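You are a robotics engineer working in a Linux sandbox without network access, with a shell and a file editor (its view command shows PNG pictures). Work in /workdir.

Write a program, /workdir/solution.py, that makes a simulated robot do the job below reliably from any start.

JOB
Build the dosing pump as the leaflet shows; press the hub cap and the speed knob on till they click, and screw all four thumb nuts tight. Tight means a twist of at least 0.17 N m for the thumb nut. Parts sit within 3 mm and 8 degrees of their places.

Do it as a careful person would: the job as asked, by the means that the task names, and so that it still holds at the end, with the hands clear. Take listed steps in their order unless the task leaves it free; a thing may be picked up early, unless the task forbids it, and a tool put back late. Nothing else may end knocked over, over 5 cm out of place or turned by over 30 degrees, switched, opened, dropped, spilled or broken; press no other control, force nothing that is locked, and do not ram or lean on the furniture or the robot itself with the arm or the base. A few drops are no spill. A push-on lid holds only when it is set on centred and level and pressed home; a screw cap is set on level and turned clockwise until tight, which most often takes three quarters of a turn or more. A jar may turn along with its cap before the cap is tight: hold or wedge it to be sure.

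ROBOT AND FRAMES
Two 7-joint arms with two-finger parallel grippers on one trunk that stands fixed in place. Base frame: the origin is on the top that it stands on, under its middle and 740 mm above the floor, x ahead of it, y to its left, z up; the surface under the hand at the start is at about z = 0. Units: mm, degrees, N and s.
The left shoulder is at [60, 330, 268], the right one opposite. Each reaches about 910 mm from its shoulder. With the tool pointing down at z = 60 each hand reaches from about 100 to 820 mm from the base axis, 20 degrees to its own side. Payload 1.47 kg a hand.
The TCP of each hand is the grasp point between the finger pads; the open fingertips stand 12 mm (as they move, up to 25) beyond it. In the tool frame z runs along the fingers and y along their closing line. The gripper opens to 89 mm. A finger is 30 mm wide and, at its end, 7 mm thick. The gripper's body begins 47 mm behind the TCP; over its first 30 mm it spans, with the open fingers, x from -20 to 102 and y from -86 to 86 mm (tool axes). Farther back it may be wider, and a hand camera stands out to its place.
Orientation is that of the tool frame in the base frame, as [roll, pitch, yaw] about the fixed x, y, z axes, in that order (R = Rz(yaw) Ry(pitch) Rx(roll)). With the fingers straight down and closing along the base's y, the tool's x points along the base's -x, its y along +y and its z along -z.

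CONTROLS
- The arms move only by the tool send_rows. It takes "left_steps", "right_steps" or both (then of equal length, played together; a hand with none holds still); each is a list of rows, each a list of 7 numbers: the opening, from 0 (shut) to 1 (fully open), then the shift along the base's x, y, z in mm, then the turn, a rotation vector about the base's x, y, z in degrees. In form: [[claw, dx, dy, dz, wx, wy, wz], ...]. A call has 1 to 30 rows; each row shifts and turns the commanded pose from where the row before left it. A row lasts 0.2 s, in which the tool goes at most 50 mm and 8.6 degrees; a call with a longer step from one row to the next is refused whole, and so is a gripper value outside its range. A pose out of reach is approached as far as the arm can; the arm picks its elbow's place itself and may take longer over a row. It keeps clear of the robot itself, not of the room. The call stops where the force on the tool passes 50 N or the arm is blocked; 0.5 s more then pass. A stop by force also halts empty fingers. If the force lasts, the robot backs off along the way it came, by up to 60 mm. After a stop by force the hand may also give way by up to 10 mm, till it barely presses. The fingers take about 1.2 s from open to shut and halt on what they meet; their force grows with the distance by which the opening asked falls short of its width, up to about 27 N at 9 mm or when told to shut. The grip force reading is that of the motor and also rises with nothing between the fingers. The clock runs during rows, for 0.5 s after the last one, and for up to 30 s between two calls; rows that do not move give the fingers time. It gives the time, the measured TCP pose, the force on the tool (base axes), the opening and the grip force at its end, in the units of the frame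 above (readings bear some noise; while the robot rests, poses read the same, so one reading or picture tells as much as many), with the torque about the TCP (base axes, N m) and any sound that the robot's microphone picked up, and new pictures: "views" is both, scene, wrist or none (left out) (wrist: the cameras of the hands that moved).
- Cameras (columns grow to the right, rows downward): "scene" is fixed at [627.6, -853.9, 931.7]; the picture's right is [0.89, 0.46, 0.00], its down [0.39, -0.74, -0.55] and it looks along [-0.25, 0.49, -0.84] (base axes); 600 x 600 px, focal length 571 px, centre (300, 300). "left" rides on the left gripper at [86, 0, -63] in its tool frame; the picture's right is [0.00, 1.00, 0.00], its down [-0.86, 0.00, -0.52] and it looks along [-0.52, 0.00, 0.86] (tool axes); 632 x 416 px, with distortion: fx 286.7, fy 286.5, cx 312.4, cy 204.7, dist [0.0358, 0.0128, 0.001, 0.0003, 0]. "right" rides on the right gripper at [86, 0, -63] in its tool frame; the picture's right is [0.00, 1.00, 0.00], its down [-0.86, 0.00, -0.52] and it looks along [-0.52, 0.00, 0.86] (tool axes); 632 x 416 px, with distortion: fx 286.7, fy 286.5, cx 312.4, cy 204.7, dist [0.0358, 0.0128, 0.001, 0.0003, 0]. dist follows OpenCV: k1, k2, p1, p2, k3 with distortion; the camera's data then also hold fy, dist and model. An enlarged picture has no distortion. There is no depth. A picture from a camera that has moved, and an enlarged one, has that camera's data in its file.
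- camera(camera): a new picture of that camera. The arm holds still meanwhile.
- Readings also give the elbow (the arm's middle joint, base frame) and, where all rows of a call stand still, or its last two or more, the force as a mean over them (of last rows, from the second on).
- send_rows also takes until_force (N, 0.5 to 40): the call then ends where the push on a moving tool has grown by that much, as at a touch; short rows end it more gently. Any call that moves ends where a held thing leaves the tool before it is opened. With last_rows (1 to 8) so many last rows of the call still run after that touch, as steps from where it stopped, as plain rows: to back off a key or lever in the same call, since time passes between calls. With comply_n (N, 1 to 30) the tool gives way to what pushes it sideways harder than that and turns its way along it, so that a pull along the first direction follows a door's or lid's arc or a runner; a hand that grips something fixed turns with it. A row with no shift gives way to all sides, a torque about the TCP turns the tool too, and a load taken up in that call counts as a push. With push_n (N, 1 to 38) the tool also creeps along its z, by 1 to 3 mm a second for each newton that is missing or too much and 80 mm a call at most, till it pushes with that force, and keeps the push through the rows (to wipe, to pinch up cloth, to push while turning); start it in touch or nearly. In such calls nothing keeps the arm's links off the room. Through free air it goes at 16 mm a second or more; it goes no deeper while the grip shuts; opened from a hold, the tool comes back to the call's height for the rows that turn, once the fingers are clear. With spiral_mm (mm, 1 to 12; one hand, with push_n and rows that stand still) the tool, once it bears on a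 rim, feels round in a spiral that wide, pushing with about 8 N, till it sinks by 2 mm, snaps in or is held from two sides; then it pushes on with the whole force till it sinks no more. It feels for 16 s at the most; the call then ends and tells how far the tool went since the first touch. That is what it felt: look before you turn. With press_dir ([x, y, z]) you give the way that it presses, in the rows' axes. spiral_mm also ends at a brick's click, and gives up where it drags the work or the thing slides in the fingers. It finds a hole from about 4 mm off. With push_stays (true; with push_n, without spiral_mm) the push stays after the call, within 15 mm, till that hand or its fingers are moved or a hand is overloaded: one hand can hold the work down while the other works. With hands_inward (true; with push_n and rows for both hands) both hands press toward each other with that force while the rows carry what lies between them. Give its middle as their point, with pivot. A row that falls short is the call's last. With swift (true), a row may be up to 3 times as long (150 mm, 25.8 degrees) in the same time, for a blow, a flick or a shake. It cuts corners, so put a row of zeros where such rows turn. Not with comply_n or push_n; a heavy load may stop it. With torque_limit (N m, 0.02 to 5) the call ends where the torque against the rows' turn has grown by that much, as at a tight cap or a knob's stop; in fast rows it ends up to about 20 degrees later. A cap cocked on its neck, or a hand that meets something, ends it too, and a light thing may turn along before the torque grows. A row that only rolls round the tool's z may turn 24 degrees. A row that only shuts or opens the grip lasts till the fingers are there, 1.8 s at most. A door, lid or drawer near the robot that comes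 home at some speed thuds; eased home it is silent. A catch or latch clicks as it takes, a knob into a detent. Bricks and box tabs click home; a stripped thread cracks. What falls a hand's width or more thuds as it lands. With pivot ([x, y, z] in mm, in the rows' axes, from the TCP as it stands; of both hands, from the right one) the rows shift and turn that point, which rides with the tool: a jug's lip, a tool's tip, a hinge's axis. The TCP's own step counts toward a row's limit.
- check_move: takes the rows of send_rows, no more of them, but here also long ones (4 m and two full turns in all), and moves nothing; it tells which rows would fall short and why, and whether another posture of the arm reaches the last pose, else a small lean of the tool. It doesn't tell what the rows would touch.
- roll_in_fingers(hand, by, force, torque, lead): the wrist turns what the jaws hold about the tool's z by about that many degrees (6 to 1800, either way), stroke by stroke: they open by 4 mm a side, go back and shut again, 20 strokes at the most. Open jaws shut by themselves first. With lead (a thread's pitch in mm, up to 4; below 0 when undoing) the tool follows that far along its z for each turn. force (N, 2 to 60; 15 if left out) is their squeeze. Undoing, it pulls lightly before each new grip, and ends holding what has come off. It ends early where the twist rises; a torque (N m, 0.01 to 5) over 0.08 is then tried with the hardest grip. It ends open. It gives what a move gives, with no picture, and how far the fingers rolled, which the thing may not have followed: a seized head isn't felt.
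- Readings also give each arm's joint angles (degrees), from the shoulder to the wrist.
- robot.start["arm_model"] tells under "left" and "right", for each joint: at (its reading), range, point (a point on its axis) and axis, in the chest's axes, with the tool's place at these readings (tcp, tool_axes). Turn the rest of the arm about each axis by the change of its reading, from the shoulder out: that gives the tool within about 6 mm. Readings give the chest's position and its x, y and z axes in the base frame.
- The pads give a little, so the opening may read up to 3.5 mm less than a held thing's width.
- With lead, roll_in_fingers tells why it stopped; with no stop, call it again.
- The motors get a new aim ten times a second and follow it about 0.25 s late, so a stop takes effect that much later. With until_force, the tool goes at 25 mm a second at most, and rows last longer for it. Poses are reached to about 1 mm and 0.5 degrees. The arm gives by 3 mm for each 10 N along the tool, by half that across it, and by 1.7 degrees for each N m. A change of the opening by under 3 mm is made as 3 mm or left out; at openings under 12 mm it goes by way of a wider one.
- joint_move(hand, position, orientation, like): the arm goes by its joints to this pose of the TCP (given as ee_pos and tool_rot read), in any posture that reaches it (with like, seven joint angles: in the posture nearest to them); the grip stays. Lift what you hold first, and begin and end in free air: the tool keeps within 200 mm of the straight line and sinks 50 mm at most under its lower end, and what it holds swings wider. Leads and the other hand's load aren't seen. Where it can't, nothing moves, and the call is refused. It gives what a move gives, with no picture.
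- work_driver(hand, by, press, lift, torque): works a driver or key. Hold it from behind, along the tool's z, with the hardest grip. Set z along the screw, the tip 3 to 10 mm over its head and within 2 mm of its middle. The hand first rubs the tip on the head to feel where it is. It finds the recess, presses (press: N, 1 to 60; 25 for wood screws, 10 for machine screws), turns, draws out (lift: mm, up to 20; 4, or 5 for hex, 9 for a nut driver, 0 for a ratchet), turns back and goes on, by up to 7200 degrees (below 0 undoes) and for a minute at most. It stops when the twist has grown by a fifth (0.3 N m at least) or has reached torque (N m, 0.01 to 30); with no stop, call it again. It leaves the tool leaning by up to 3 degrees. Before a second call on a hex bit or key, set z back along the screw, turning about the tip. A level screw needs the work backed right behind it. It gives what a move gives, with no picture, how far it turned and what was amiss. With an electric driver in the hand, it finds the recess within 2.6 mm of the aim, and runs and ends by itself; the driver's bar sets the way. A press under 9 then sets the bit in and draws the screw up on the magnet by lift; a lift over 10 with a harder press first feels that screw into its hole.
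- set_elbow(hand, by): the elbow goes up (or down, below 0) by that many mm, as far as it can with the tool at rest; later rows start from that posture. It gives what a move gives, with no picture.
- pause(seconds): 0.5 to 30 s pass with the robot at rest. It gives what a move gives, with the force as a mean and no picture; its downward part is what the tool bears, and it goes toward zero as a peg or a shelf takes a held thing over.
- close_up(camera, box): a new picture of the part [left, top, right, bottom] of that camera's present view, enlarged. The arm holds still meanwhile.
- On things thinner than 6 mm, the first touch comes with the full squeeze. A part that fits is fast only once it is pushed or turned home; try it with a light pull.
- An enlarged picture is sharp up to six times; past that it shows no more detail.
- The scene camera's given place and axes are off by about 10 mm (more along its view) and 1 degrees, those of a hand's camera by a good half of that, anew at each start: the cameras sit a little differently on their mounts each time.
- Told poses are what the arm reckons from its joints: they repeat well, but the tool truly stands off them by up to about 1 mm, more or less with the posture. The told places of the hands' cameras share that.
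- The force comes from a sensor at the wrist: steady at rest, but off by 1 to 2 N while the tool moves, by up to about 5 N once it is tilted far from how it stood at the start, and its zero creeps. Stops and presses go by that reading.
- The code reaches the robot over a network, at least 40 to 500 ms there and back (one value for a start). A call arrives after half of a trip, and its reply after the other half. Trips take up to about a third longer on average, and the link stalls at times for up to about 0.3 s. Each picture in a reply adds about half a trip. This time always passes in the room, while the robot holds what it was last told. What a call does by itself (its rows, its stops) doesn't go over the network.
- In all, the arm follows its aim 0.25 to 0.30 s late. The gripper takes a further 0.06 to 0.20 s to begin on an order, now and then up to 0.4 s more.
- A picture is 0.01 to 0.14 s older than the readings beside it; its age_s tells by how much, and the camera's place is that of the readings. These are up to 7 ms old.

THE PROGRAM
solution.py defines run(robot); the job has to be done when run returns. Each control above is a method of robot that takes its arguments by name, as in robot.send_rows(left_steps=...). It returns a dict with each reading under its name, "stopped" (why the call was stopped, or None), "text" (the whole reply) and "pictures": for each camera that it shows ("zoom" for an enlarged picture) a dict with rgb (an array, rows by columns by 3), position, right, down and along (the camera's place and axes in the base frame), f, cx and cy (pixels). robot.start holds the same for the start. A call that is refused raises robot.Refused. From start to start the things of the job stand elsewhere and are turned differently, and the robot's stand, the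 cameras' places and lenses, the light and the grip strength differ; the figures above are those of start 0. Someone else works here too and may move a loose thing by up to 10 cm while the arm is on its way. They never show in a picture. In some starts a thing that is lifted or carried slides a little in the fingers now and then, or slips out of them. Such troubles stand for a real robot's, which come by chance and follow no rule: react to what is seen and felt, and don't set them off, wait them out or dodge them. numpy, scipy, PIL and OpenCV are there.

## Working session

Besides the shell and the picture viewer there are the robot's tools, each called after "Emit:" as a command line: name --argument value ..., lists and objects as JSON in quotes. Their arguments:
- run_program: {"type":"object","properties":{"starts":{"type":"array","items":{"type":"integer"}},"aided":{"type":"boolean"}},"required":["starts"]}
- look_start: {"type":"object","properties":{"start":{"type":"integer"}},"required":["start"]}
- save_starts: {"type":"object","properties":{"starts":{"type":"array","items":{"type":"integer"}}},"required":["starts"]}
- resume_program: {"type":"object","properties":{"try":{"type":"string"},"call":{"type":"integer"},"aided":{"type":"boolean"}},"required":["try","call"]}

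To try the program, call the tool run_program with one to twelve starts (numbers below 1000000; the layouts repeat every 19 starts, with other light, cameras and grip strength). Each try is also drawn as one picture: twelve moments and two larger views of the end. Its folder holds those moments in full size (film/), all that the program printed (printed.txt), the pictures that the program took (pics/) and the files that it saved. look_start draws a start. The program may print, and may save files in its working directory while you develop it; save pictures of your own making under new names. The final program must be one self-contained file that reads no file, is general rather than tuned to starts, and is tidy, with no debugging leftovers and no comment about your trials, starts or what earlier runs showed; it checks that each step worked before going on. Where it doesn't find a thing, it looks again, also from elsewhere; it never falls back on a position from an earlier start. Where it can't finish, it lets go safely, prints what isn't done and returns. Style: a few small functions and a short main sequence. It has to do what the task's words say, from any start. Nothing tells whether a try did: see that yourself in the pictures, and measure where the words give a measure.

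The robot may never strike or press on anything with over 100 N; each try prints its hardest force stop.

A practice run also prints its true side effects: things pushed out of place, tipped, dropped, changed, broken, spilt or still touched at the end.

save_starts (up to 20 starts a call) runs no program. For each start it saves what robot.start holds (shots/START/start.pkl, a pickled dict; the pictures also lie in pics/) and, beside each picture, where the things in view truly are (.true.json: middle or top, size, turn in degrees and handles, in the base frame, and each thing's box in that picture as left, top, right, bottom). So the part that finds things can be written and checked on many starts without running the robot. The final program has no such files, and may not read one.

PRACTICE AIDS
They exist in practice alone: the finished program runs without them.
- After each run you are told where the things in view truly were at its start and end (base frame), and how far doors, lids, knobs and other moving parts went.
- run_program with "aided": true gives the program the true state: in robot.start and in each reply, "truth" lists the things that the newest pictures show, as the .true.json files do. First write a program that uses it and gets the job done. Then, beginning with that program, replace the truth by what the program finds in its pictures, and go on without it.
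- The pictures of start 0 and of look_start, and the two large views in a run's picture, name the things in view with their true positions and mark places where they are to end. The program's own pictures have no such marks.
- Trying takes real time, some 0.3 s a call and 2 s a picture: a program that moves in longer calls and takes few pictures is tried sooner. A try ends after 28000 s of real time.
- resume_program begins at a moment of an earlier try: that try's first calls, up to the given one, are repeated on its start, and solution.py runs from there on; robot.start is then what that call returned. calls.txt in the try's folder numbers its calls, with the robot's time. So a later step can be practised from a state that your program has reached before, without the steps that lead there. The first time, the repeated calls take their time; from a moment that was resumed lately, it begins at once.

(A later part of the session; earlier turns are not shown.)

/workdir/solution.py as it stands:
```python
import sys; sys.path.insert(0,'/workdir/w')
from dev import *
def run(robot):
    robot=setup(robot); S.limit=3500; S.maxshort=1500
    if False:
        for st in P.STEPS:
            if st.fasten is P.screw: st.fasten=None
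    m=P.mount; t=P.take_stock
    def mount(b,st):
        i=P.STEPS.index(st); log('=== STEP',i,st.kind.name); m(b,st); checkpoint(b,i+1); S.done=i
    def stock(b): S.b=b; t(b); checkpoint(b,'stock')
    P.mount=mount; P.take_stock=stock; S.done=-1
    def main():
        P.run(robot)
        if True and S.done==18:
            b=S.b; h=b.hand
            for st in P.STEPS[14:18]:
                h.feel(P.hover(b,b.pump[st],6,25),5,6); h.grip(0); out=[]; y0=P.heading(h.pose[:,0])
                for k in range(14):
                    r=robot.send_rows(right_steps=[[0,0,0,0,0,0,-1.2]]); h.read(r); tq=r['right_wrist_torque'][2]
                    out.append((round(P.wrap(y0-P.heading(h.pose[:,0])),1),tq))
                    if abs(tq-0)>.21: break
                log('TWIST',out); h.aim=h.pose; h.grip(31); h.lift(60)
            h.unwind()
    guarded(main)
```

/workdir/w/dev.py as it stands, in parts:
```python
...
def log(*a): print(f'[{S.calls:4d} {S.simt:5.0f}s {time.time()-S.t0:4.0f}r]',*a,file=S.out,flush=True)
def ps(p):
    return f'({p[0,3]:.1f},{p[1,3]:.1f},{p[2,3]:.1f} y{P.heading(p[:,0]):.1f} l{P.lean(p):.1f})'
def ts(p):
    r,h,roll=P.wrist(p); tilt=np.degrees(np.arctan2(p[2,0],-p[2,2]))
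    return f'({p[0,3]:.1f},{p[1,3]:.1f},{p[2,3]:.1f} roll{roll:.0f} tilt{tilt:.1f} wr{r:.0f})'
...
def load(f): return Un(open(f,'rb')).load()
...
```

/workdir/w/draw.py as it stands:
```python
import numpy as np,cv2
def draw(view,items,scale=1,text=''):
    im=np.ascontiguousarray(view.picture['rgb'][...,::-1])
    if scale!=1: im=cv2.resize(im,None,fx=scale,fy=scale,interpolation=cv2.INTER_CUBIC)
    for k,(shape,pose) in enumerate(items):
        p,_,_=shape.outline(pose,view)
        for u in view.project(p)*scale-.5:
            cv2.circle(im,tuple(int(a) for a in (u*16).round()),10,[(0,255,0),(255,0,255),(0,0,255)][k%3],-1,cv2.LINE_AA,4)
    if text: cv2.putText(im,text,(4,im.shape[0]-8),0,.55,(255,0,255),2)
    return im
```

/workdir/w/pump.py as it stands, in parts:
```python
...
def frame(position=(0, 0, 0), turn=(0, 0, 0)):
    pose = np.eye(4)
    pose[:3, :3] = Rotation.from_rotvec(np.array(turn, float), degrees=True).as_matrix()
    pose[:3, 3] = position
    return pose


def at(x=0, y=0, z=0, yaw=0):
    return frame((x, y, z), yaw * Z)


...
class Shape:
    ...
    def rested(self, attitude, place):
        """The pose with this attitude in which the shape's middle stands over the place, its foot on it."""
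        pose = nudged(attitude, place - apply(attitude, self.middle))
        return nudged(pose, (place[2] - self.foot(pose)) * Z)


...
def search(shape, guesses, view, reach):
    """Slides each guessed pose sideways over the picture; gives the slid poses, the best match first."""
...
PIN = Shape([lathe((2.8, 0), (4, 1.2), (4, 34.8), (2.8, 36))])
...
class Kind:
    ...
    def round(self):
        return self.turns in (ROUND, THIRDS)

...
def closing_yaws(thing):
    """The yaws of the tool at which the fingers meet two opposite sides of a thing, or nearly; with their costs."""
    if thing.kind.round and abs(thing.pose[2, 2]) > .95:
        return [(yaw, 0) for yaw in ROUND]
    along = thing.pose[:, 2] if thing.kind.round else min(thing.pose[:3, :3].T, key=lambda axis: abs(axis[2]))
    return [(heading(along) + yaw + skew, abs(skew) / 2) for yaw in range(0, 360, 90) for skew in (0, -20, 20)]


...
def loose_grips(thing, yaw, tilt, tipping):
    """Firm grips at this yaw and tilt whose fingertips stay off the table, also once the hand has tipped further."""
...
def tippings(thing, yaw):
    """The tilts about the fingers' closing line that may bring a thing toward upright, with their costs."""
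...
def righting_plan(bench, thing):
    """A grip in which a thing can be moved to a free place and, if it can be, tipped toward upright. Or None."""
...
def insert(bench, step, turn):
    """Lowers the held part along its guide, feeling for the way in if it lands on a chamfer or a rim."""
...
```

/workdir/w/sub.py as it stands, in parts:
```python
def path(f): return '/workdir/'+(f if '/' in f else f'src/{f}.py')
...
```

```bash
cd /workdir && cat w/mont.py w/wide.py; ls runs/038_start142/pics | sed -n '95,125p'; grep -n "fit#" runs/038_start142/log.txt | awk '/\[ (318|319|320|323|324|325|326|327|656|657|658|403|404|405) /' | cut -c1-170 | head -50
```

```text
import sys,cv2,numpy as np,glob
def mont(files,out,cols=3,scale=1.0,label=True):
    ims=[]
    for f in files:
        im=cv2.imread(f) if isinstance(f,str) else f
        ims.append((f if isinstance(f,str) else '',im))
    H=max(i.shape[0] for _,i in ims);W=max(i.shape[1] for _,i in ims)
    rows=(len(ims)+cols-1)//cols
    M=np.zeros((rows*H,cols*W,3),np.uint8)
    for k,(f,im) in enumerate(ims):
        y,x=k//cols*H,k%cols*W
        M[y:y+im.shape[0],x:x+im.shape[1]]=im
        if label and f: cv2.putText(M,f.split('/')[-1][:-4],(x+3,y+14),0,.5,(255,0,255),1)
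    if scale!=1: M=cv2.resize(M,None,fx=scale,fy=scale,interpolation=cv2.INTER_AREA)
    cv2.imwrite(out,M)
if __name__=='__main__':
    mont(sys.argv[4:],sys.argv[1],int(sys.argv[2]),float(sys.argv[3]))
import sys; sys.path.insert(0,'/workdir/w')
from dev import *
import glob,mont
d,a,b=sys.argv[1],int(sys.argv[2]),int(sys.argv[3]); allv='all' in sys.argv
ims=[]
for f in sorted(glob.glob(f'/workdir/runs/{d}/view*.pkl')):
    if a<=int(f[-8:-4])<=b:
        im=load(f)[0].picture['rgb'][...,::-1].copy()
        if im.shape[1]==632 and im.shape[0]==416 or allv:
            im=cv2.resize(im,None,fx=416/im.shape[0],fy=416/im.shape[0]); cv2.putText(im,f[-8:-4],(5,18),0,.6,(255,0,255),2); ims.append(im)
print(len(ims)); mont.mont(ims[:12],'/workdir/w/m1.png',3)
186_zoom.json
186_zoom.png
187_zoom.json
187_zoom.png
188_zoom.json
188_zoom.png
194_zoom.json
194_zoom.png
203_zoom.json
203_zoom.png
211_zoom.json
211_zoom.png
212_zoom.json
212_zoom.png
213_zoom.json
213_zoom.png
219_zoom.json
219_zoom.png
228_zoom.json
228_zoom.png
236_zoom.json
236_zoom.png
237_zoom.json
237_zoom.png
238_zoom.json
238_zoom.png
245_zoom.json
245_zoom.png
253_zoom.json
253_zoom.png
269_zoom.json
470:[ 320   591s  614r]   fit#257 PIN (124.1,-110.7,16.5 y21.7 l90.0) d=[ -6.06  19.05 -14.  ] t=[88.83 17.02 17.02] share=0.48 spread=0.39 len=106
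471:[ 320   591s  614r]   fit#258 PIN (116.5,-110.7,8.5 y28.4 l90.0) d=[-11.73  20.   -14.  ] t=[87.99 22.24 22.24] share=0.33 spread=0.32 len=105
472:[ 320   591s  617r]   fit#259 PIN (121.1,-111.9,15.8 y26.7 l73.1) d=[-6.95 19.75 -1.13] t=[-42.52   2.43   9.18] share=0.62 spread=0.52 len=101
473:[ 320   591s  619r]   fit#260 PIN (122.0,-109.9,12.9 y21.3 l96.8) d=[-9.09 19.62 -3.37] t=[-22.29  21.71   4.13] share=0.53 spread=0.44 len=101
474:[ 320   591s  619r]   fit#261 PIN (122.8,-110.0,15.7 y33.4 l68.3) d=[-0.04 -0.11 -0.21] t=[ 0.78 -0.81  0.61] share=0.36 spread=0.34 len=204
475:[ 320   591s  619r]   fit#262 PIN (120.5,-111.6,14.7 y26.7 l75.1) d=[-0.82 -0.03 -1.66] t=[ 2.93 -1.04 -0.35] share=0.53 spread=0.50 len=208
482:[ 327   604s  628r]   fit#263 PIN (121.1,-110.7,14.7 y26.9 l75.1) d=[0.62 0.93 0.  ] t=[-0.   -0.    0.13] share=0.32 spread=0.31 len=86
631:[ 405   782s  819r]   fit#371 PIN (170.8,-40.2,16.5 y135.9 l90.0) d=[ -9.35 -13.39 -14.  ] t=[ 41.08 101.43 101.43] share=0.37 spread=0.33 len=106
632:[ 405   782s  820r]   fit#372 PIN (170.3,-40.7,8.5 y135.9 l90.0) d=[ -9.89 -13.92 -14.  ] t=[ 41.09 101.42 101.42] share=0.37 spread=0.33 len=106
633:[ 405   782s  821r]   fit#373 PIN (170.5,3.7,24.0 y47.4 l100.4) d=[-9.73  5.04 -0.4 ] t=[-34.49  28.9  -90.69] share=0.49 spread=0.48 len=106
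634:[ 405   782s  823r]   fit#374 PIN (169.3,4.0,17.0 y47.4 l100.3) d=[-11.01   5.34   0.55] t=[-34.19  28.81 -90.75] share=0.43 spread=0.40 len=106
635:[ 405   782s  823r]   fit#375 PIN (171.0,7.1,8.5 y45.5 l90.0) d=[0.01 0.04 0.  ] t=[-0.   -0.    0.24] share=0.29 spread=0.27 len=213
636:[ 405   782s  823r]   fit#376 PIN (169.6,4.4,21.7 y45.5 l90.1) d=[-0.52  0.62  0.89] t=[-6.27 -8.31  0.73] share=0.46 spread=0.45 len=207
1079:[ 658  1303s 1352r]   fit#653 PIN (123.0,-111.0,16.5 y24.0 l90.0) d=[  7.82 -14.71 -14.  ] t=[88.56 18.84 18.84] share=0.50 spread=0.44 len=101
1080:[ 658  1303s 1352r]   fit#654 PIN (124.7,-111.3,8.5 y19.8 l90.0) d=[  8.29 -15.59 -14.  ] t=[89.03 15.52 15.52] share=0.28 spread=0.26 len=101
1081:[ 658  1303s 1354r]   fit#655 PIN (123.2,-110.7,19.4 y24.9 l93.4) d=[  7.93 -14.48  -3.75] t=[-26.2   19.03   8.02] share=0.47 spread=0.41 len=106
1082:[ 658  1303s 1356r]   fit#656 PIN (121.6,-112.4,13.9 y19.3 l96.4) d=[  5.81 -16.3   -2.22] t=[ -7.64 -19.06  -2.95] share=0.58 spread=0.49 len=106
1083:[ 658  1303s 1356r]   fit#657 PIN (122.4,-109.6,14.9 y25.5 l68.0) d=[ 0.22 -0.9  -0.53] t=[-1.94 -0.17  0.26] share=0.37 spread=0.33 len=205
1084:[ 658  1303s 1356r]   fit#658 PIN (121.5,-111.8,15.6 y22.0 l90.9) d=[0.06 0.62 3.34] t=[-3.93 -4.83  0.23] share=0.69 spread=0.65 len=205
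```

```bash
cd /workdir && python3 w/wide.py 038_start142 230 245 && cp w/m1.png w/m2.png && cd runs/038_start142 && python3 ../../w/mont.py ../../w/m1.png 4 1 fit257.jpg fit259.jpg fit262.jpg fit263.jpg fit376.jpg fit653.jpg fit658.jpg fit171.jpg && python3 -c "
import cv2; print(cv2.imread('/workdir/w/m1.png').shape)"
```

```text
2
(830, 2528, 3)
```

View /workdir/w/m2.png

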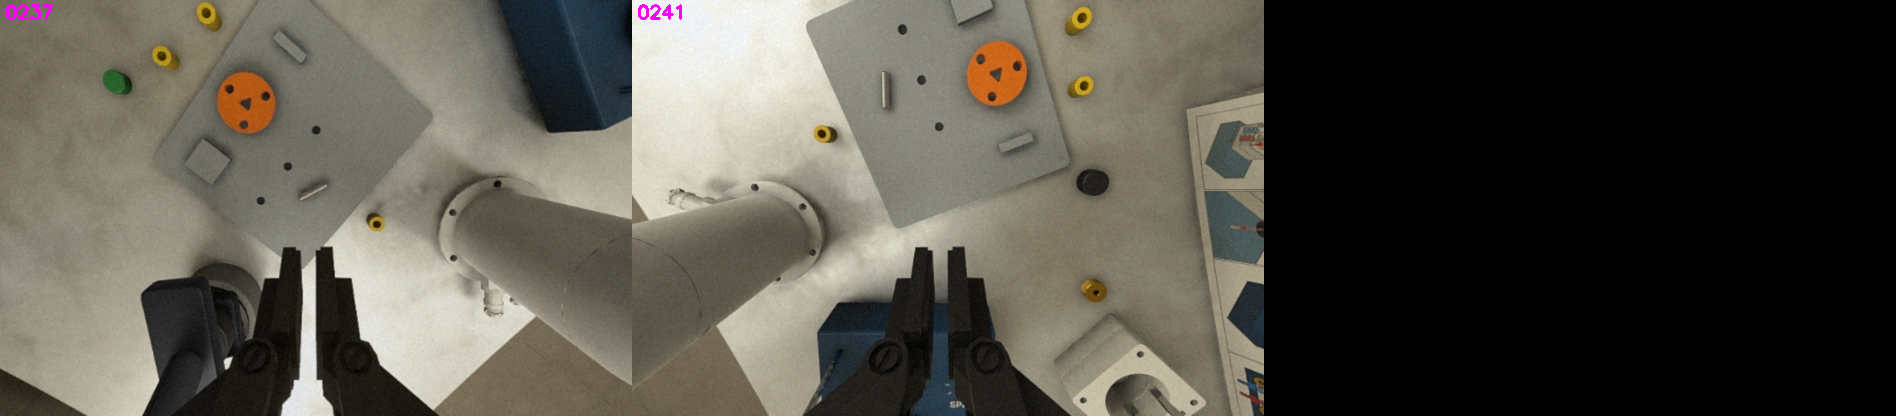

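View /workdir/w/m1.png

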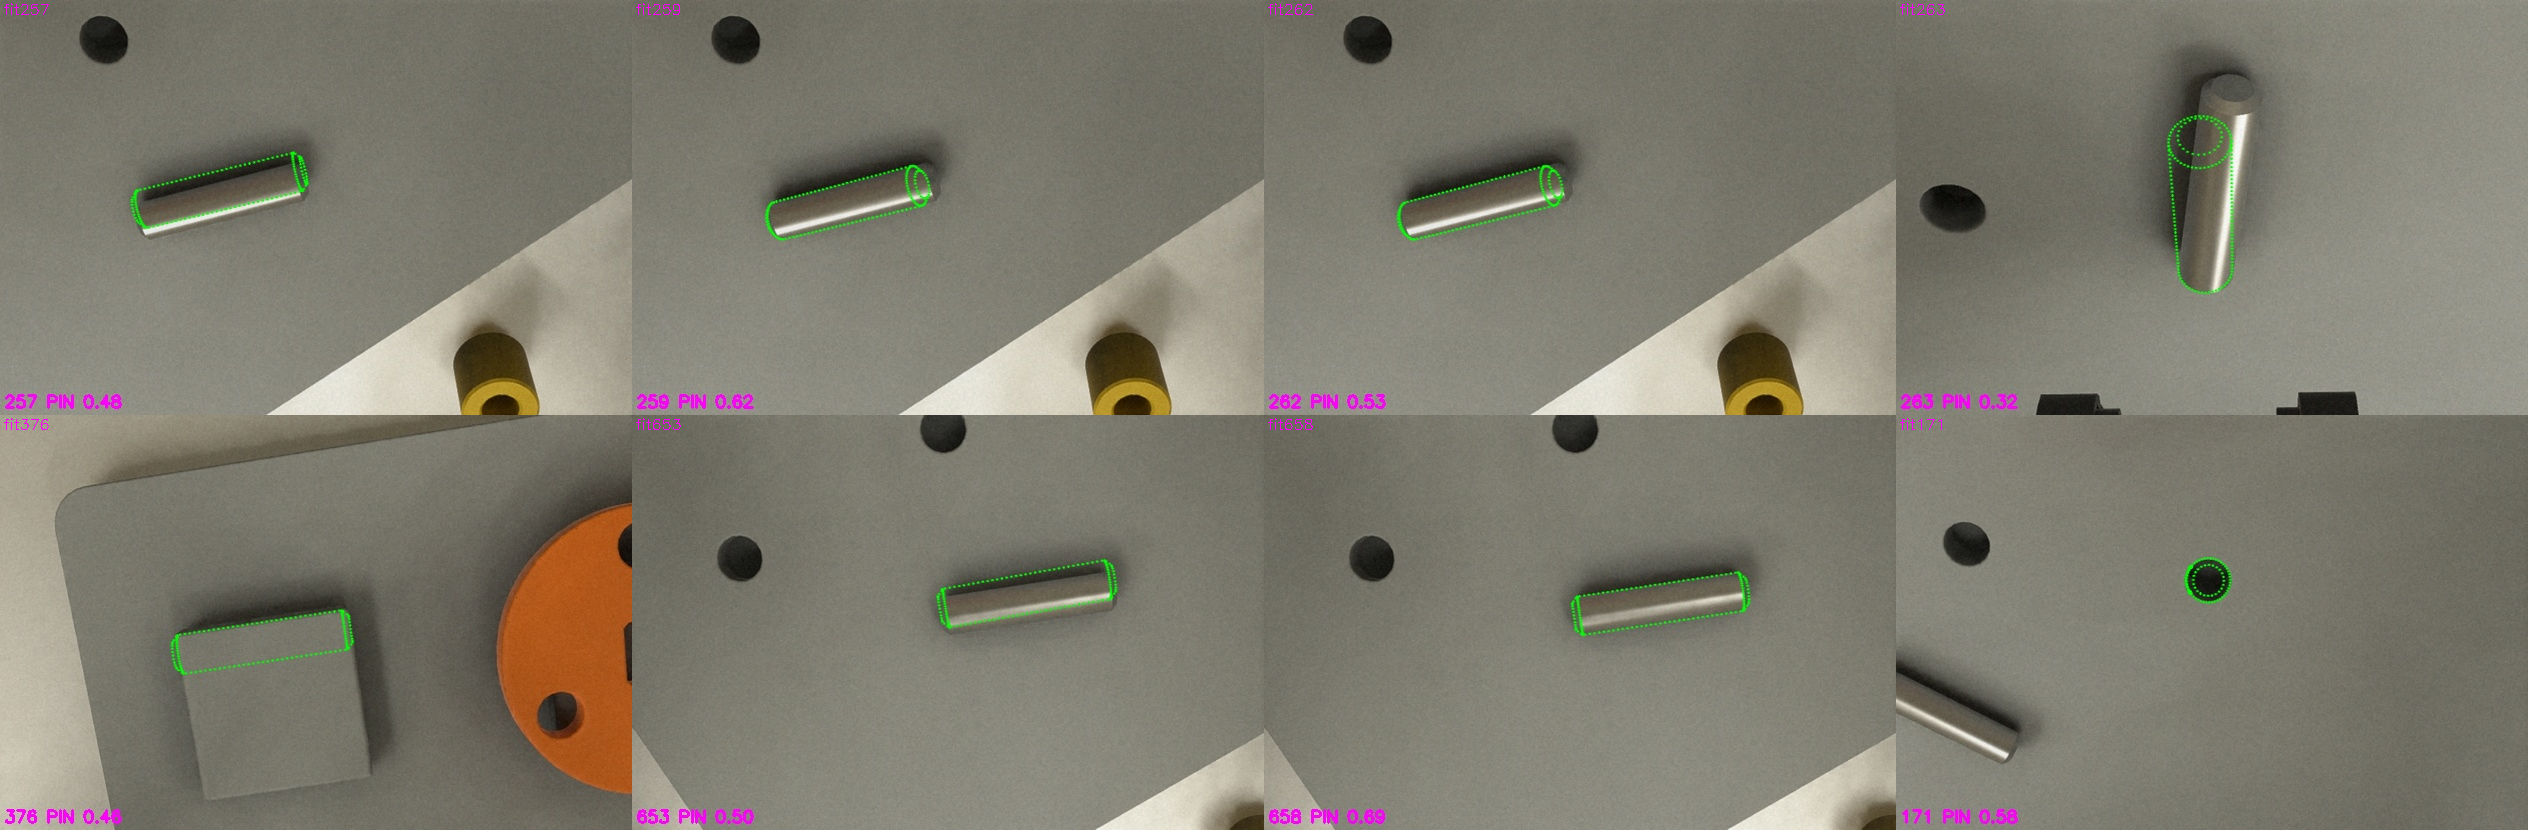

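```bash
cd /workdir && python3 - <<'E'
import re,glob
n=0
for f in sorted(glob.glob('/workdir/runs/0[23]*/log.txt')):
    st=None; steps=0; ev=[]
    for l in open(f):
        if '=== STEP' in l: st=l.split('STEP')[1].strip(); steps+=1
        if 'left the tool' in l: ev.append((st,re.search(r'\[ *([-\d.]+) +([-\d.]+) +([-\d.]+) *\] w',l).groups()))
        if l.startswith('Trying') and ('not gripped' in l or 'not where' in l or 'shifted' in l): ev.append((st,l[20:].strip()[-22:]))
    if steps>=4: print(f.split('/')[3],steps,ev[:4])
E
ls runs/03[346]*/ | head -30; cat w/t_97.py | head -40
```

```text
020_start0 4 []
022_start0 5 []
023_start20 10 []
runs/033_start58/:
calls.txt
film
film.png
log.txt
pics
printed.txt
solution.py

runs/033_start62/:
calls.txt
film
film.png
log.txt
pics
printed.txt
solution.py

runs/033_start67/:
calls.txt
film
film.png
log.txt
pics
printed.txt
solution.py

runs/033_start75/:
calls.txt
film
import sys,time; sys.path.insert(0,'/workdir/w')
from dev import *
b,_,_=load('/workdir/runs/032_start97/cp_9.pkl')
def show(bench,plans):
    for c,poses,g in sorted(plans,key=lambda e:e[0])[:45]: print('     ',round(c,1),ts(poses[0]))
P.first_in_reach=show
t=[x for x in b.loose if x.kind is P.HUB_CAP][0]; print(ps(t.pose)); P.righting_plan(b,t)Traceback (most recent call last):
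  File "<stdin>", line 7, in <module>
AttributeError: 'NoneType' object has no attribute 'groups'
```

```bash
cd /workdir && python3 - <<'E'
import re,glob
n=0
for f in sorted(glob.glob('/workdir/runs/0[23]*/log.txt')):
    st=None; steps=0; ev=[]
    for l in open(f):
        if '=== STEP' in l: st=l.split('STEP')[1].strip(); steps+=1
        if 'left the tool' in l and not l.startswith('Try'):
            m=re.search(r'\[ *([-\d.]+) +([-\d.]+) +([-\d.]+) *\] w',l); ev.append((st,'SLIP',m and m.groups()))
        if l.startswith('Trying') and ('not gripped' in l or 'not where' in l or 'shifted' in l): ev.append((st,l[20:].strip()[-22:]))
    if steps>=4: print(f.split('/')[3],steps,ev[:3])
E
grep -h "" runs/034_start58/printed.txt | head -20; grep -l "\-12\.\|hub cap" runs/036*/printed.txt runs/037*/printed.txt; cat runs/036_start118/solution.py | head -40
```

```text
020_start0 4 []
022_start0 5 []
023_start20 10 []
023_start29 8 [('6 roller', 'SLIP', None), ('6 roller', 'SLIP', ('206.5', '-236.3', '215.8'))]
023_start30 19 [('10 track housing', 'SLIP', ('526.2', '-372.9', '129.7')), ('12 outlet fitting', 'tting was not gripped.'), ('17 thumb nut', 'SLIP', ('614.8', '-534.', '109.9'))]
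023_start31 19 []
025_start39 10 []
025_start43 8 [('7 roller', 'r is not where it was.'), ('7 roller', 'r is not where it was.'), ('7 roller', 'r is not where it was.')]
025_start47 19 [('6 roller', 'oller was not gripped.')]
025_start48 7 [('6 roller', 'oller was not gripped.')]
025_start49 19 [('18 speed knob', 'b is not where it was.'), ('18 speed knob', 'b is not where it was.'), ('18 speed knob', 'b is not where it was.')]
025_start53 5 [('4 roller pin', 'r pin was not gripped.'), ('4 roller pin', 'r pin was not gripped.'), ('4 roller pin', 'r pin was not gripped.')]
025_start54 14 [('13 cover', 'SLIP', ('565.9', '-442.2', '214.')), ('13 cover', 'r is not where it was.')]
025_start56 19 []
028_start58 10 []
028_start62 13 [('11 inlet fitting', 'tting was not gripped.')]
028_start67 7 [('5 roller', 'SLIP', ('309.4', '-145.3', '216.5'))]
028_start75 7 []
031_start77 19 []
031_start81 19 [('7 roller', 'oller was not gripped.')]
031_start86 18 []
031_start94 19 [('14 thumb nut', 'b nut was not gripped.')]
032_start101 7 []
032_start103 19 []
032_start104 17 [('12 outlet fitting', 'SLIP', ('399.1', '-576.6', '339.6')), ('16 thumb nut', 'b nut was not gripped.')]
032_start105 19 []
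032_start106 19 []
032_start107 19 []
032_start110 19 [('11 inlet fitting', 'g is not where it was.'), ('17 thumb nut', 'SLIP', ('524.', '-336.1', '211.7'))]
032_start95 12 []
032_start97 10 []
032_start98 19 []
035_start116 10 []
035_start121 17 [('0 thrust washer', 'SLIP', ('410.3', '-318.', '136.1')), ('0 thrust washer', 'SLIP', ('410.4', '-317.9', '136.1')), ('5 roller', 'oller was not gripped.')]
035_start123 17 [('16 thumb nut', 'p is not where it was.'), ('16 thumb nut', 'p is not where it was.'), ('16 thumb nut', 'p is not where it was.')]
038_start135 10 []
038_start137 17 [('16 thumb nut', 'p is not where it was.')]
038_start140 17 []
038_start142 5 [('4 roller pin', 'SLIP', ('198.3', '-135.1', '112.6')), ('4 roller pin', 'n is not where it was.'), ('4 roller pin', 'r pin was not gripped.')]

import sys; sys.path.insert(0,'/workdir/w')
from dev import *
def run(robot):
    robot=setup(robot,pics=False)
    def main():
        h=P.Hand(robot); h.grip(80); h.lift(150)
        def look(tag):
            r=robot.camera(camera='right'); log(tag,[t for t in r.get('truth',[]) if 'washer' in t['name']],len(r.get('truth',[])))
        r=robot.camera(camera='scene'); log('scene',[t for t in r.get('truth',[]) if 'washer' in t['name']])
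        for be,ra,z,roll,tilt in ((20,330,400,180,20),(45,300,400,180,0),(55,500,420,180,35),(55,520,420,300,30),(30,600,420,180,40),(0,640,400,80,30),(-10,700,380,180,40),(-35,620,380,180,30),(-50,450,400,180,25),(-70,330,400,180,25),(-100,300,400,180,25),(-140,300,400,180,25)):
            pose=P.tool_pose(P.BASE+P.polar(ra,be,z),be+roll,tilt)@P.frame(-h.camera[:3,3])
            try: h.follow(P.swing(h.aim,pose,330)[::-2][::-1])
            except P.Trouble as e: log(e)
            look(str((be,ra)))
    guarded(main)
```

```bash
cd /workdir && cat > w/t_pin.py <<'E'
import sys,time; sys.path.insert(0,'/workdir/w')
from dev import *
b,_,_=load('/workdir/runs/038_start142/cp_4.pkl')
def show(bench,plans):
    for c,poses,g in sorted(plans,key=lambda e:e[0])[:12]: print('     ',round(c,1),ts(poses[0]),'w',round(g.width),'tip',round(g.tipping),'gc',round(g.cost,1))
P.first_in_reach=show
t=[x for x in b.loose if x.kind is P.ROLLER_PIN][0]
for pos,yaw in (((368,-594,.5),139),((368,-594,.5),49),((128,-128,12.5),22),((500,-450,.5),0)):
    t.pose=P.PIN.rested(P.at(yaw=yaw)@P.frame(turn=90*P.X),np.array(pos))
    print(ps(t.pose)); P.righting_plan(b,t)
for tilt in (-33,-22,-12,0,57,68):
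  for yaw,_ in P.closing_yaws(t)[:12:3]:
    for tip,_ in P.tippings(t,yaw):
        if -34<tilt+tip<69: gs=list(P.loose_grips(t,yaw,tilt,tip)); print(tilt,round(yaw),tip,len(gs),min([g.cost for g in gs],default=0))
E
python3 w/t_pin.py 2>&1 | head -100
```

```text
(356.2,-607.6,4.5 y139.0 l90.0)
      15.8 (368.0,-594.0,25.9 roll180 tilt-0.0 wr406) w 36 tip 0 gc 3.6
      17.3 (368.0,-594.0,26.4 roll270 tilt-0.0 wr406) w 8 tip 0 gc 5.0
      17.3 (368.0,-594.0,26.4 roll90 tilt-0.0 wr406) w 8 tip 0 gc 5.0
      17.5 (364.1,-590.6,28.4 roll180 tilt-12.0 wr463) w 36 tip 0 gc 5.3
      17.5 (371.9,-597.4,28.4 roll180 tilt12.0 wr348) w 36 tip 0 gc 5.3
      18.4 (367.5,-593.6,29.7 roll180 tilt-22.0 wr517) w 36 tip 0 gc 6.1
      18.8 (367.4,-593.5,29.9 roll179 tilt25.0 wr278) w 36 tip 0 gc 6.6
      19.5 (369.7,-595.5,30.1 roll180 tilt-33.0 wr571) w 36 tip 0 gc 7.3
      20.0 (364.5,-591.0,29.9 roll179 tilt38.0 wr216) w 36 tip 0 gc 7.6
      22.6 (374.1,-587.0,28.9 roll260 tilt-12.0 wr412) w 8 tip 0 gc 10.3
      22.6 (361.9,-601.0,28.9 roll100 tilt-12.0 wr411) w 8 tip 0 gc 10.3
      22.7 (361.9,-601.0,28.9 roll280 tilt12.0 wr411) w 8 tip 0 gc 10.3
(354.4,-582.2,4.5 y49.0 l90.0)
      15.9 (368.0,-594.0,25.9 roll270 tilt-0.0 wr406) w 36 tip 0 gc 3.6
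      15.9 (368.0,-594.0,25.9 roll90 tilt-0.0 wr406) w 36 tip 0 gc 3.6
      17.2 (368.0,-594.0,26.4 roll180 tilt-0.0 wr406) w 8 tip 0 gc 5.0
      17.6 (364.6,-597.9,28.4 roll262 tilt-12.0 wr410) w 36 tip 0 gc 5.3
      17.6 (371.4,-590.1,28.4 roll98 tilt-12.0 wr409) w 36 tip 0 gc 5.3
      17.7 (371.4,-590.1,28.4 roll278 tilt12.0 wr409) w 36 tip 0 gc 5.3
      17.7 (364.6,-597.9,28.4 roll82 tilt12.0 wr410) w 36 tip 0 gc 5.3
      18.4 (367.6,-594.5,29.7 roll254 tilt-22.0 wr422) w 36 tip 0 gc 6.1
      18.4 (368.4,-593.5,29.7 roll105 tilt-22.0 wr420) w 36 tip 0 gc 6.1
      19.1 (367.5,-594.6,29.9 roll287 tilt25.0 wr424) w 36 tip 0 gc 6.6
      19.1 (368.5,-593.4,29.9 roll72 tilt25.0 wr426) w 36 tip 0 gc 6.6
      19.5 (366.5,-595.7,30.1 roll112 tilt-33.0 wr437) w 36 tip 0 gc 7.3
(121.3,-111.3,16.5 y22.0 l90.0)
      15.9 (129.9,-127.3,37.9 roll131 tilt-0.0 wr214) w 36 tip 0 gc 3.7
      17.0 (128.0,-128.0,37.9 roll311 tilt-0.0 wr213) w 36 tip 0 gc 3.6
      17.7 (128.0,-128.0,38.4 roll221 tilt-0.0 wr213) w 8 tip 0 gc 5.0
      18.3 (123.2,-129.9,40.4 roll140 tilt-12.0 wr254) w 36 tip 0 gc 5.3
      18.8 (128.0,-128.0,38.4 roll41 tilt-0.0 wr213) w 8 tip 0 gc 5.0
      19.8 (127.4,-128.2,41.7 roll147 tilt-22.0 wr298) w 36 tip 0 gc 6.1
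      19.9 (123.2,-129.9,40.4 roll320 tilt12.0 wr254) w 36 tip 0 gc 5.3
      22.8 (128.8,-127.7,41.9 roll329 tilt25.0 wr312) w 36 tip 0 gc 6.6
      23.1 (132.8,-126.1,40.4 roll117 tilt12.0 wr181) w 36 tip 0 gc 5.3
      23.6 (132.8,-126.1,40.4 roll297 tilt-12.0 wr181) w 36 tip 0 gc 5.3
      24.4 (132.3,-126.3,41.9 roll334 tilt38.0 wr366) w 36 tip 0 gc 7.6
      25.7 (136.8,-124.5,39.3 roll338 tilt57.0 wr431) w 36 tip 0 gc 7.7
(500.0,-432.0,4.5 y0.0 l90.0)
      16.4 (496.0,-450.0,25.9 roll195 tilt-0.0 wr452) w 36 tip 0 gc 3.8
      17.5 (500.0,-450.0,26.4 roll105 tilt-0.0 wr456) w 8 tip 0 gc 5.0
      17.7 (500.0,-450.0,26.4 roll285 tilt-0.0 wr456) w 8 tip 0 gc 5.0
      17.9 (494.9,-450.0,28.4 roll194 tilt-12.0 wr512) w 36 tip 0 gc 5.3
      19.0 (499.2,-450.0,29.9 roll201 tilt25.0 wr335) w 36 tip 0 gc 6.6
      19.1 (499.4,-450.0,29.7 roll192 tilt-22.0 wr565) w 36 tip 0 gc 6.1
      19.1 (501.0,-450.0,28.4 roll198 tilt12.0 wr397) w 36 tip 0 gc 5.7
      19.9 (495.4,-450.0,29.9 roll206 tilt38.0 wr278) w 36 tip 0 gc 7.6
      20.5 (496.0,-450.0,25.9 roll15 tilt-0.0 wr452) w 36 tip 0 gc 3.8
      22.3 (494.9,-450.0,28.4 roll14 tilt12.0 wr512) w 36 tip 0 gc 5.3
      22.7 (500.0,-440.7,28.9 roll96 tilt12.0 wr443) w 8 tip 0 gc 10.3
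      22.9 (500.0,-459.3,28.9 roll114 tilt-12.0 wr480) w 8 tip 0 gc 10.3
-33 -90 0 0 0
-33 0 0 4 7.254627712795841
-33 90 0 0 0
-33 90 89.99999999999999 0 0
-33 180 0 4 7.254627712795955
-22 -90 0 0 0
-22 0 0 6 6.138228771364988
-22 90 0 0 0
-22 90 89.99999999999999 0 0
-22 180 0 6 6.138228771364904
-12 -90 0 1 10.281650924865982
-12 0 0 12 5.279777021626516
-12 90 0 1 10.281650924865913
-12 180 0 12 5.279777021626501
0 -90 0 30 4.956290252720075
0 0 0 28 3.5940636492071545
0 90 0 30 4.956290252720074
0 180 0 28 3.5940636492071545
57 -90 0 0 0
57 -90 -89.99999999999999 0 0
57 0 0 3 7.698962953280082
57 90 0 0 0
57 180 0 3 7.698962953279965
68 -90 0 0 0
68 -90 -89.99999999999999 0 0
68 0 0 4 7.134120535326746
68 90 0 0 0
68 180 0 4 7.134120535326699
```

```bash
cd /workdir && python3 - <<'E'
import re,glob,collections,numpy as np
D=collections.defaultdict(list)
SH={'thrust washer':'WASHER','drive disc':'DRIVE','roller pin':'PIN','roller':'ROLLER','keeper disc':'KEEPER','hub cap':'CAP','track housing':'HOUSING','inlet fitting':'FITTING','outlet fitting':'FITTING','cover':'COVER','thumb nut':'NUT','speed knob':'KNOB'}
for f in sorted(glob.glob('/workdir/runs/0[23]*/log.txt')):
    if int(f.split('/')[3][:3])<25: continue
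    last=[]
    for l in open(f):
        m=re.search(r'fit#\d+ (\S+) \((.*?)\) d.*spread=(\S+) len=(\d+)',l)
        if m: last.append(m.groups()); last=last[-6:]
        m=re.search(r'noted (.*?) \((.*)\)',l)
        if m:
            c=[x for x in last if x[0]==SH[m[1]]]
            if c:
                x=max(c[-2:],key=lambda x:x[1]==m[2]); D[m[1]].append((float(x[2]),f.split('/')[3][:3]+'_'+f.split('/')[3][9:],m[2].split(' l')[1]))
for k,v in D.items():
    v.sort(); print(k,len(v),np.percentile([x[0] for x in v],[10,50]).round(2),v[:7])
E
```

```text
track housing 33 [0.67 0.72] [(0.62, '038_137', '0.0'), (0.64, '031_81', '0.0'), (0.66, '032_98', '0.0'), (0.67, '035_118', '0.0'), (0.68, '032_106', '0.0'), (0.68, '032_99', '0.0'), (0.68, '035_123', '0.0')]
cover 35 [0.73 0.81] [(0.66, '035_118', '0.0'), (0.71, '032_105', '0.0'), (0.71, '032_106', '0.0'), (0.72, '032_99', '0.0'), (0.75, '031_86', '0.0'), (0.75, '031_94', '0.0'), (0.76, '035_123', '0.0')]
keeper disc 30 [0.8  0.84] [(0.77, '032_105', '0.0'), (0.8, '035_121', '0.0'), (0.8, '035_121', '0.0'), (0.8, '038_137', '0.0'), (0.8, '038_140', '0.0'), (0.81, '031_81', '0.0'), (0.81, '031_94', '0.0')]
drive disc 28 [0.72 0.75] [(0.64, '032_105', '0.0'), (0.7, '035_121', '0.0'), (0.71, '035_121', '0.0'), (0.72, '028_75', '0.0'), (0.72, '031_94', '0.0'), (0.72, '035_116', '0.0'), (0.72, '038_137', '0.0')]
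thrust washer 29 [0.7  0.73] [(0.56, '035_121', '3.9'), (0.63, '032_105', '0.0'), (0.7, '031_94', '0.0'), (0.7, '038_137', '0.0'), (0.71, '031_86', '0.0'), (0.71, '032_107', '0.0'), (0.71, '035_116', '0.0')]
roller pin 135 [0.51 0.64] [(0.27, '038_142', '89.9'), (0.33, '038_142', '89.1'), (0.44, '038_142', '89.3'), (0.46, '032_99', '90.0'), (0.47, '032_101', '0.0'), (0.47, '032_99', '90.0'), (0.47, '035_121', '0.0')]
hub cap 40 [0.71 0.8 ] [(0.67, '035_121', '0.0'), (0.69, '028_58', '180.0'), (0.69, '032_105', '0.0'), (0.7, '031_94', '180.0'), (0.71, '028_75', '180.0'), (0.72, '031_77', '180.0'), (0.73, '032_98', '0.0')]
thumb nut 197 [0.63 0.7 ] [(0.51, '032_105', '0.0'), (0.51, '032_106', '90.0'), (0.54, '038_140', '0.0'), (0.58, '031_94', '1.5'), (0.58, '032_98', '0.0'), (0.6, '032_101', '3.4'), (0.6, '032_107', '0.0')]
roller 125 [0.73 0.77] [(0.6, '028_62', '90.0'), (0.62, '031_81', '85.7'), (0.68, '032_105', '90.0'), (0.68, '035_121', '0.0'), (0.7, '032_105', '0.0'), (0.7, '035_121', '0.0'), (0.71, '032_105', '0.0')]
inlet fitting 89 [0.61 0.7 ] [(0.45, '035_118', '0.0'), (0.49, '032_105', '0.0'), (0.52, '032_110', '90.0'), (0.53, '032_110', '90.0'), (0.55, '038_137', '0.0'), (0.59, '031_86', '0.0'), (0.6, '032_99', '0.0')]
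outlet fitting 90 [0.52 0.69] [(0.47, '032_106', '0.0'), (0.48, '035_118', '180.0'), (0.48, '035_121', '0.0'), (0.49, '028_58', '0.0'), (0.49, '038_140', '0.0'), (0.49, '038_142', '90.0'), (0.5, '035_121', '0.0')]
speed knob 43 [0.5  0.66] [(0.45, '035_121', '0.0'), (0.46, '032_99', '0.0'), (0.46, '035_121', '0.0'), (0.48, '035_121', '0.0'), (0.5, '038_137', '0.0'), (0.5, '038_140', '0.0'), (0.51, '038_140', '0.0')]
```

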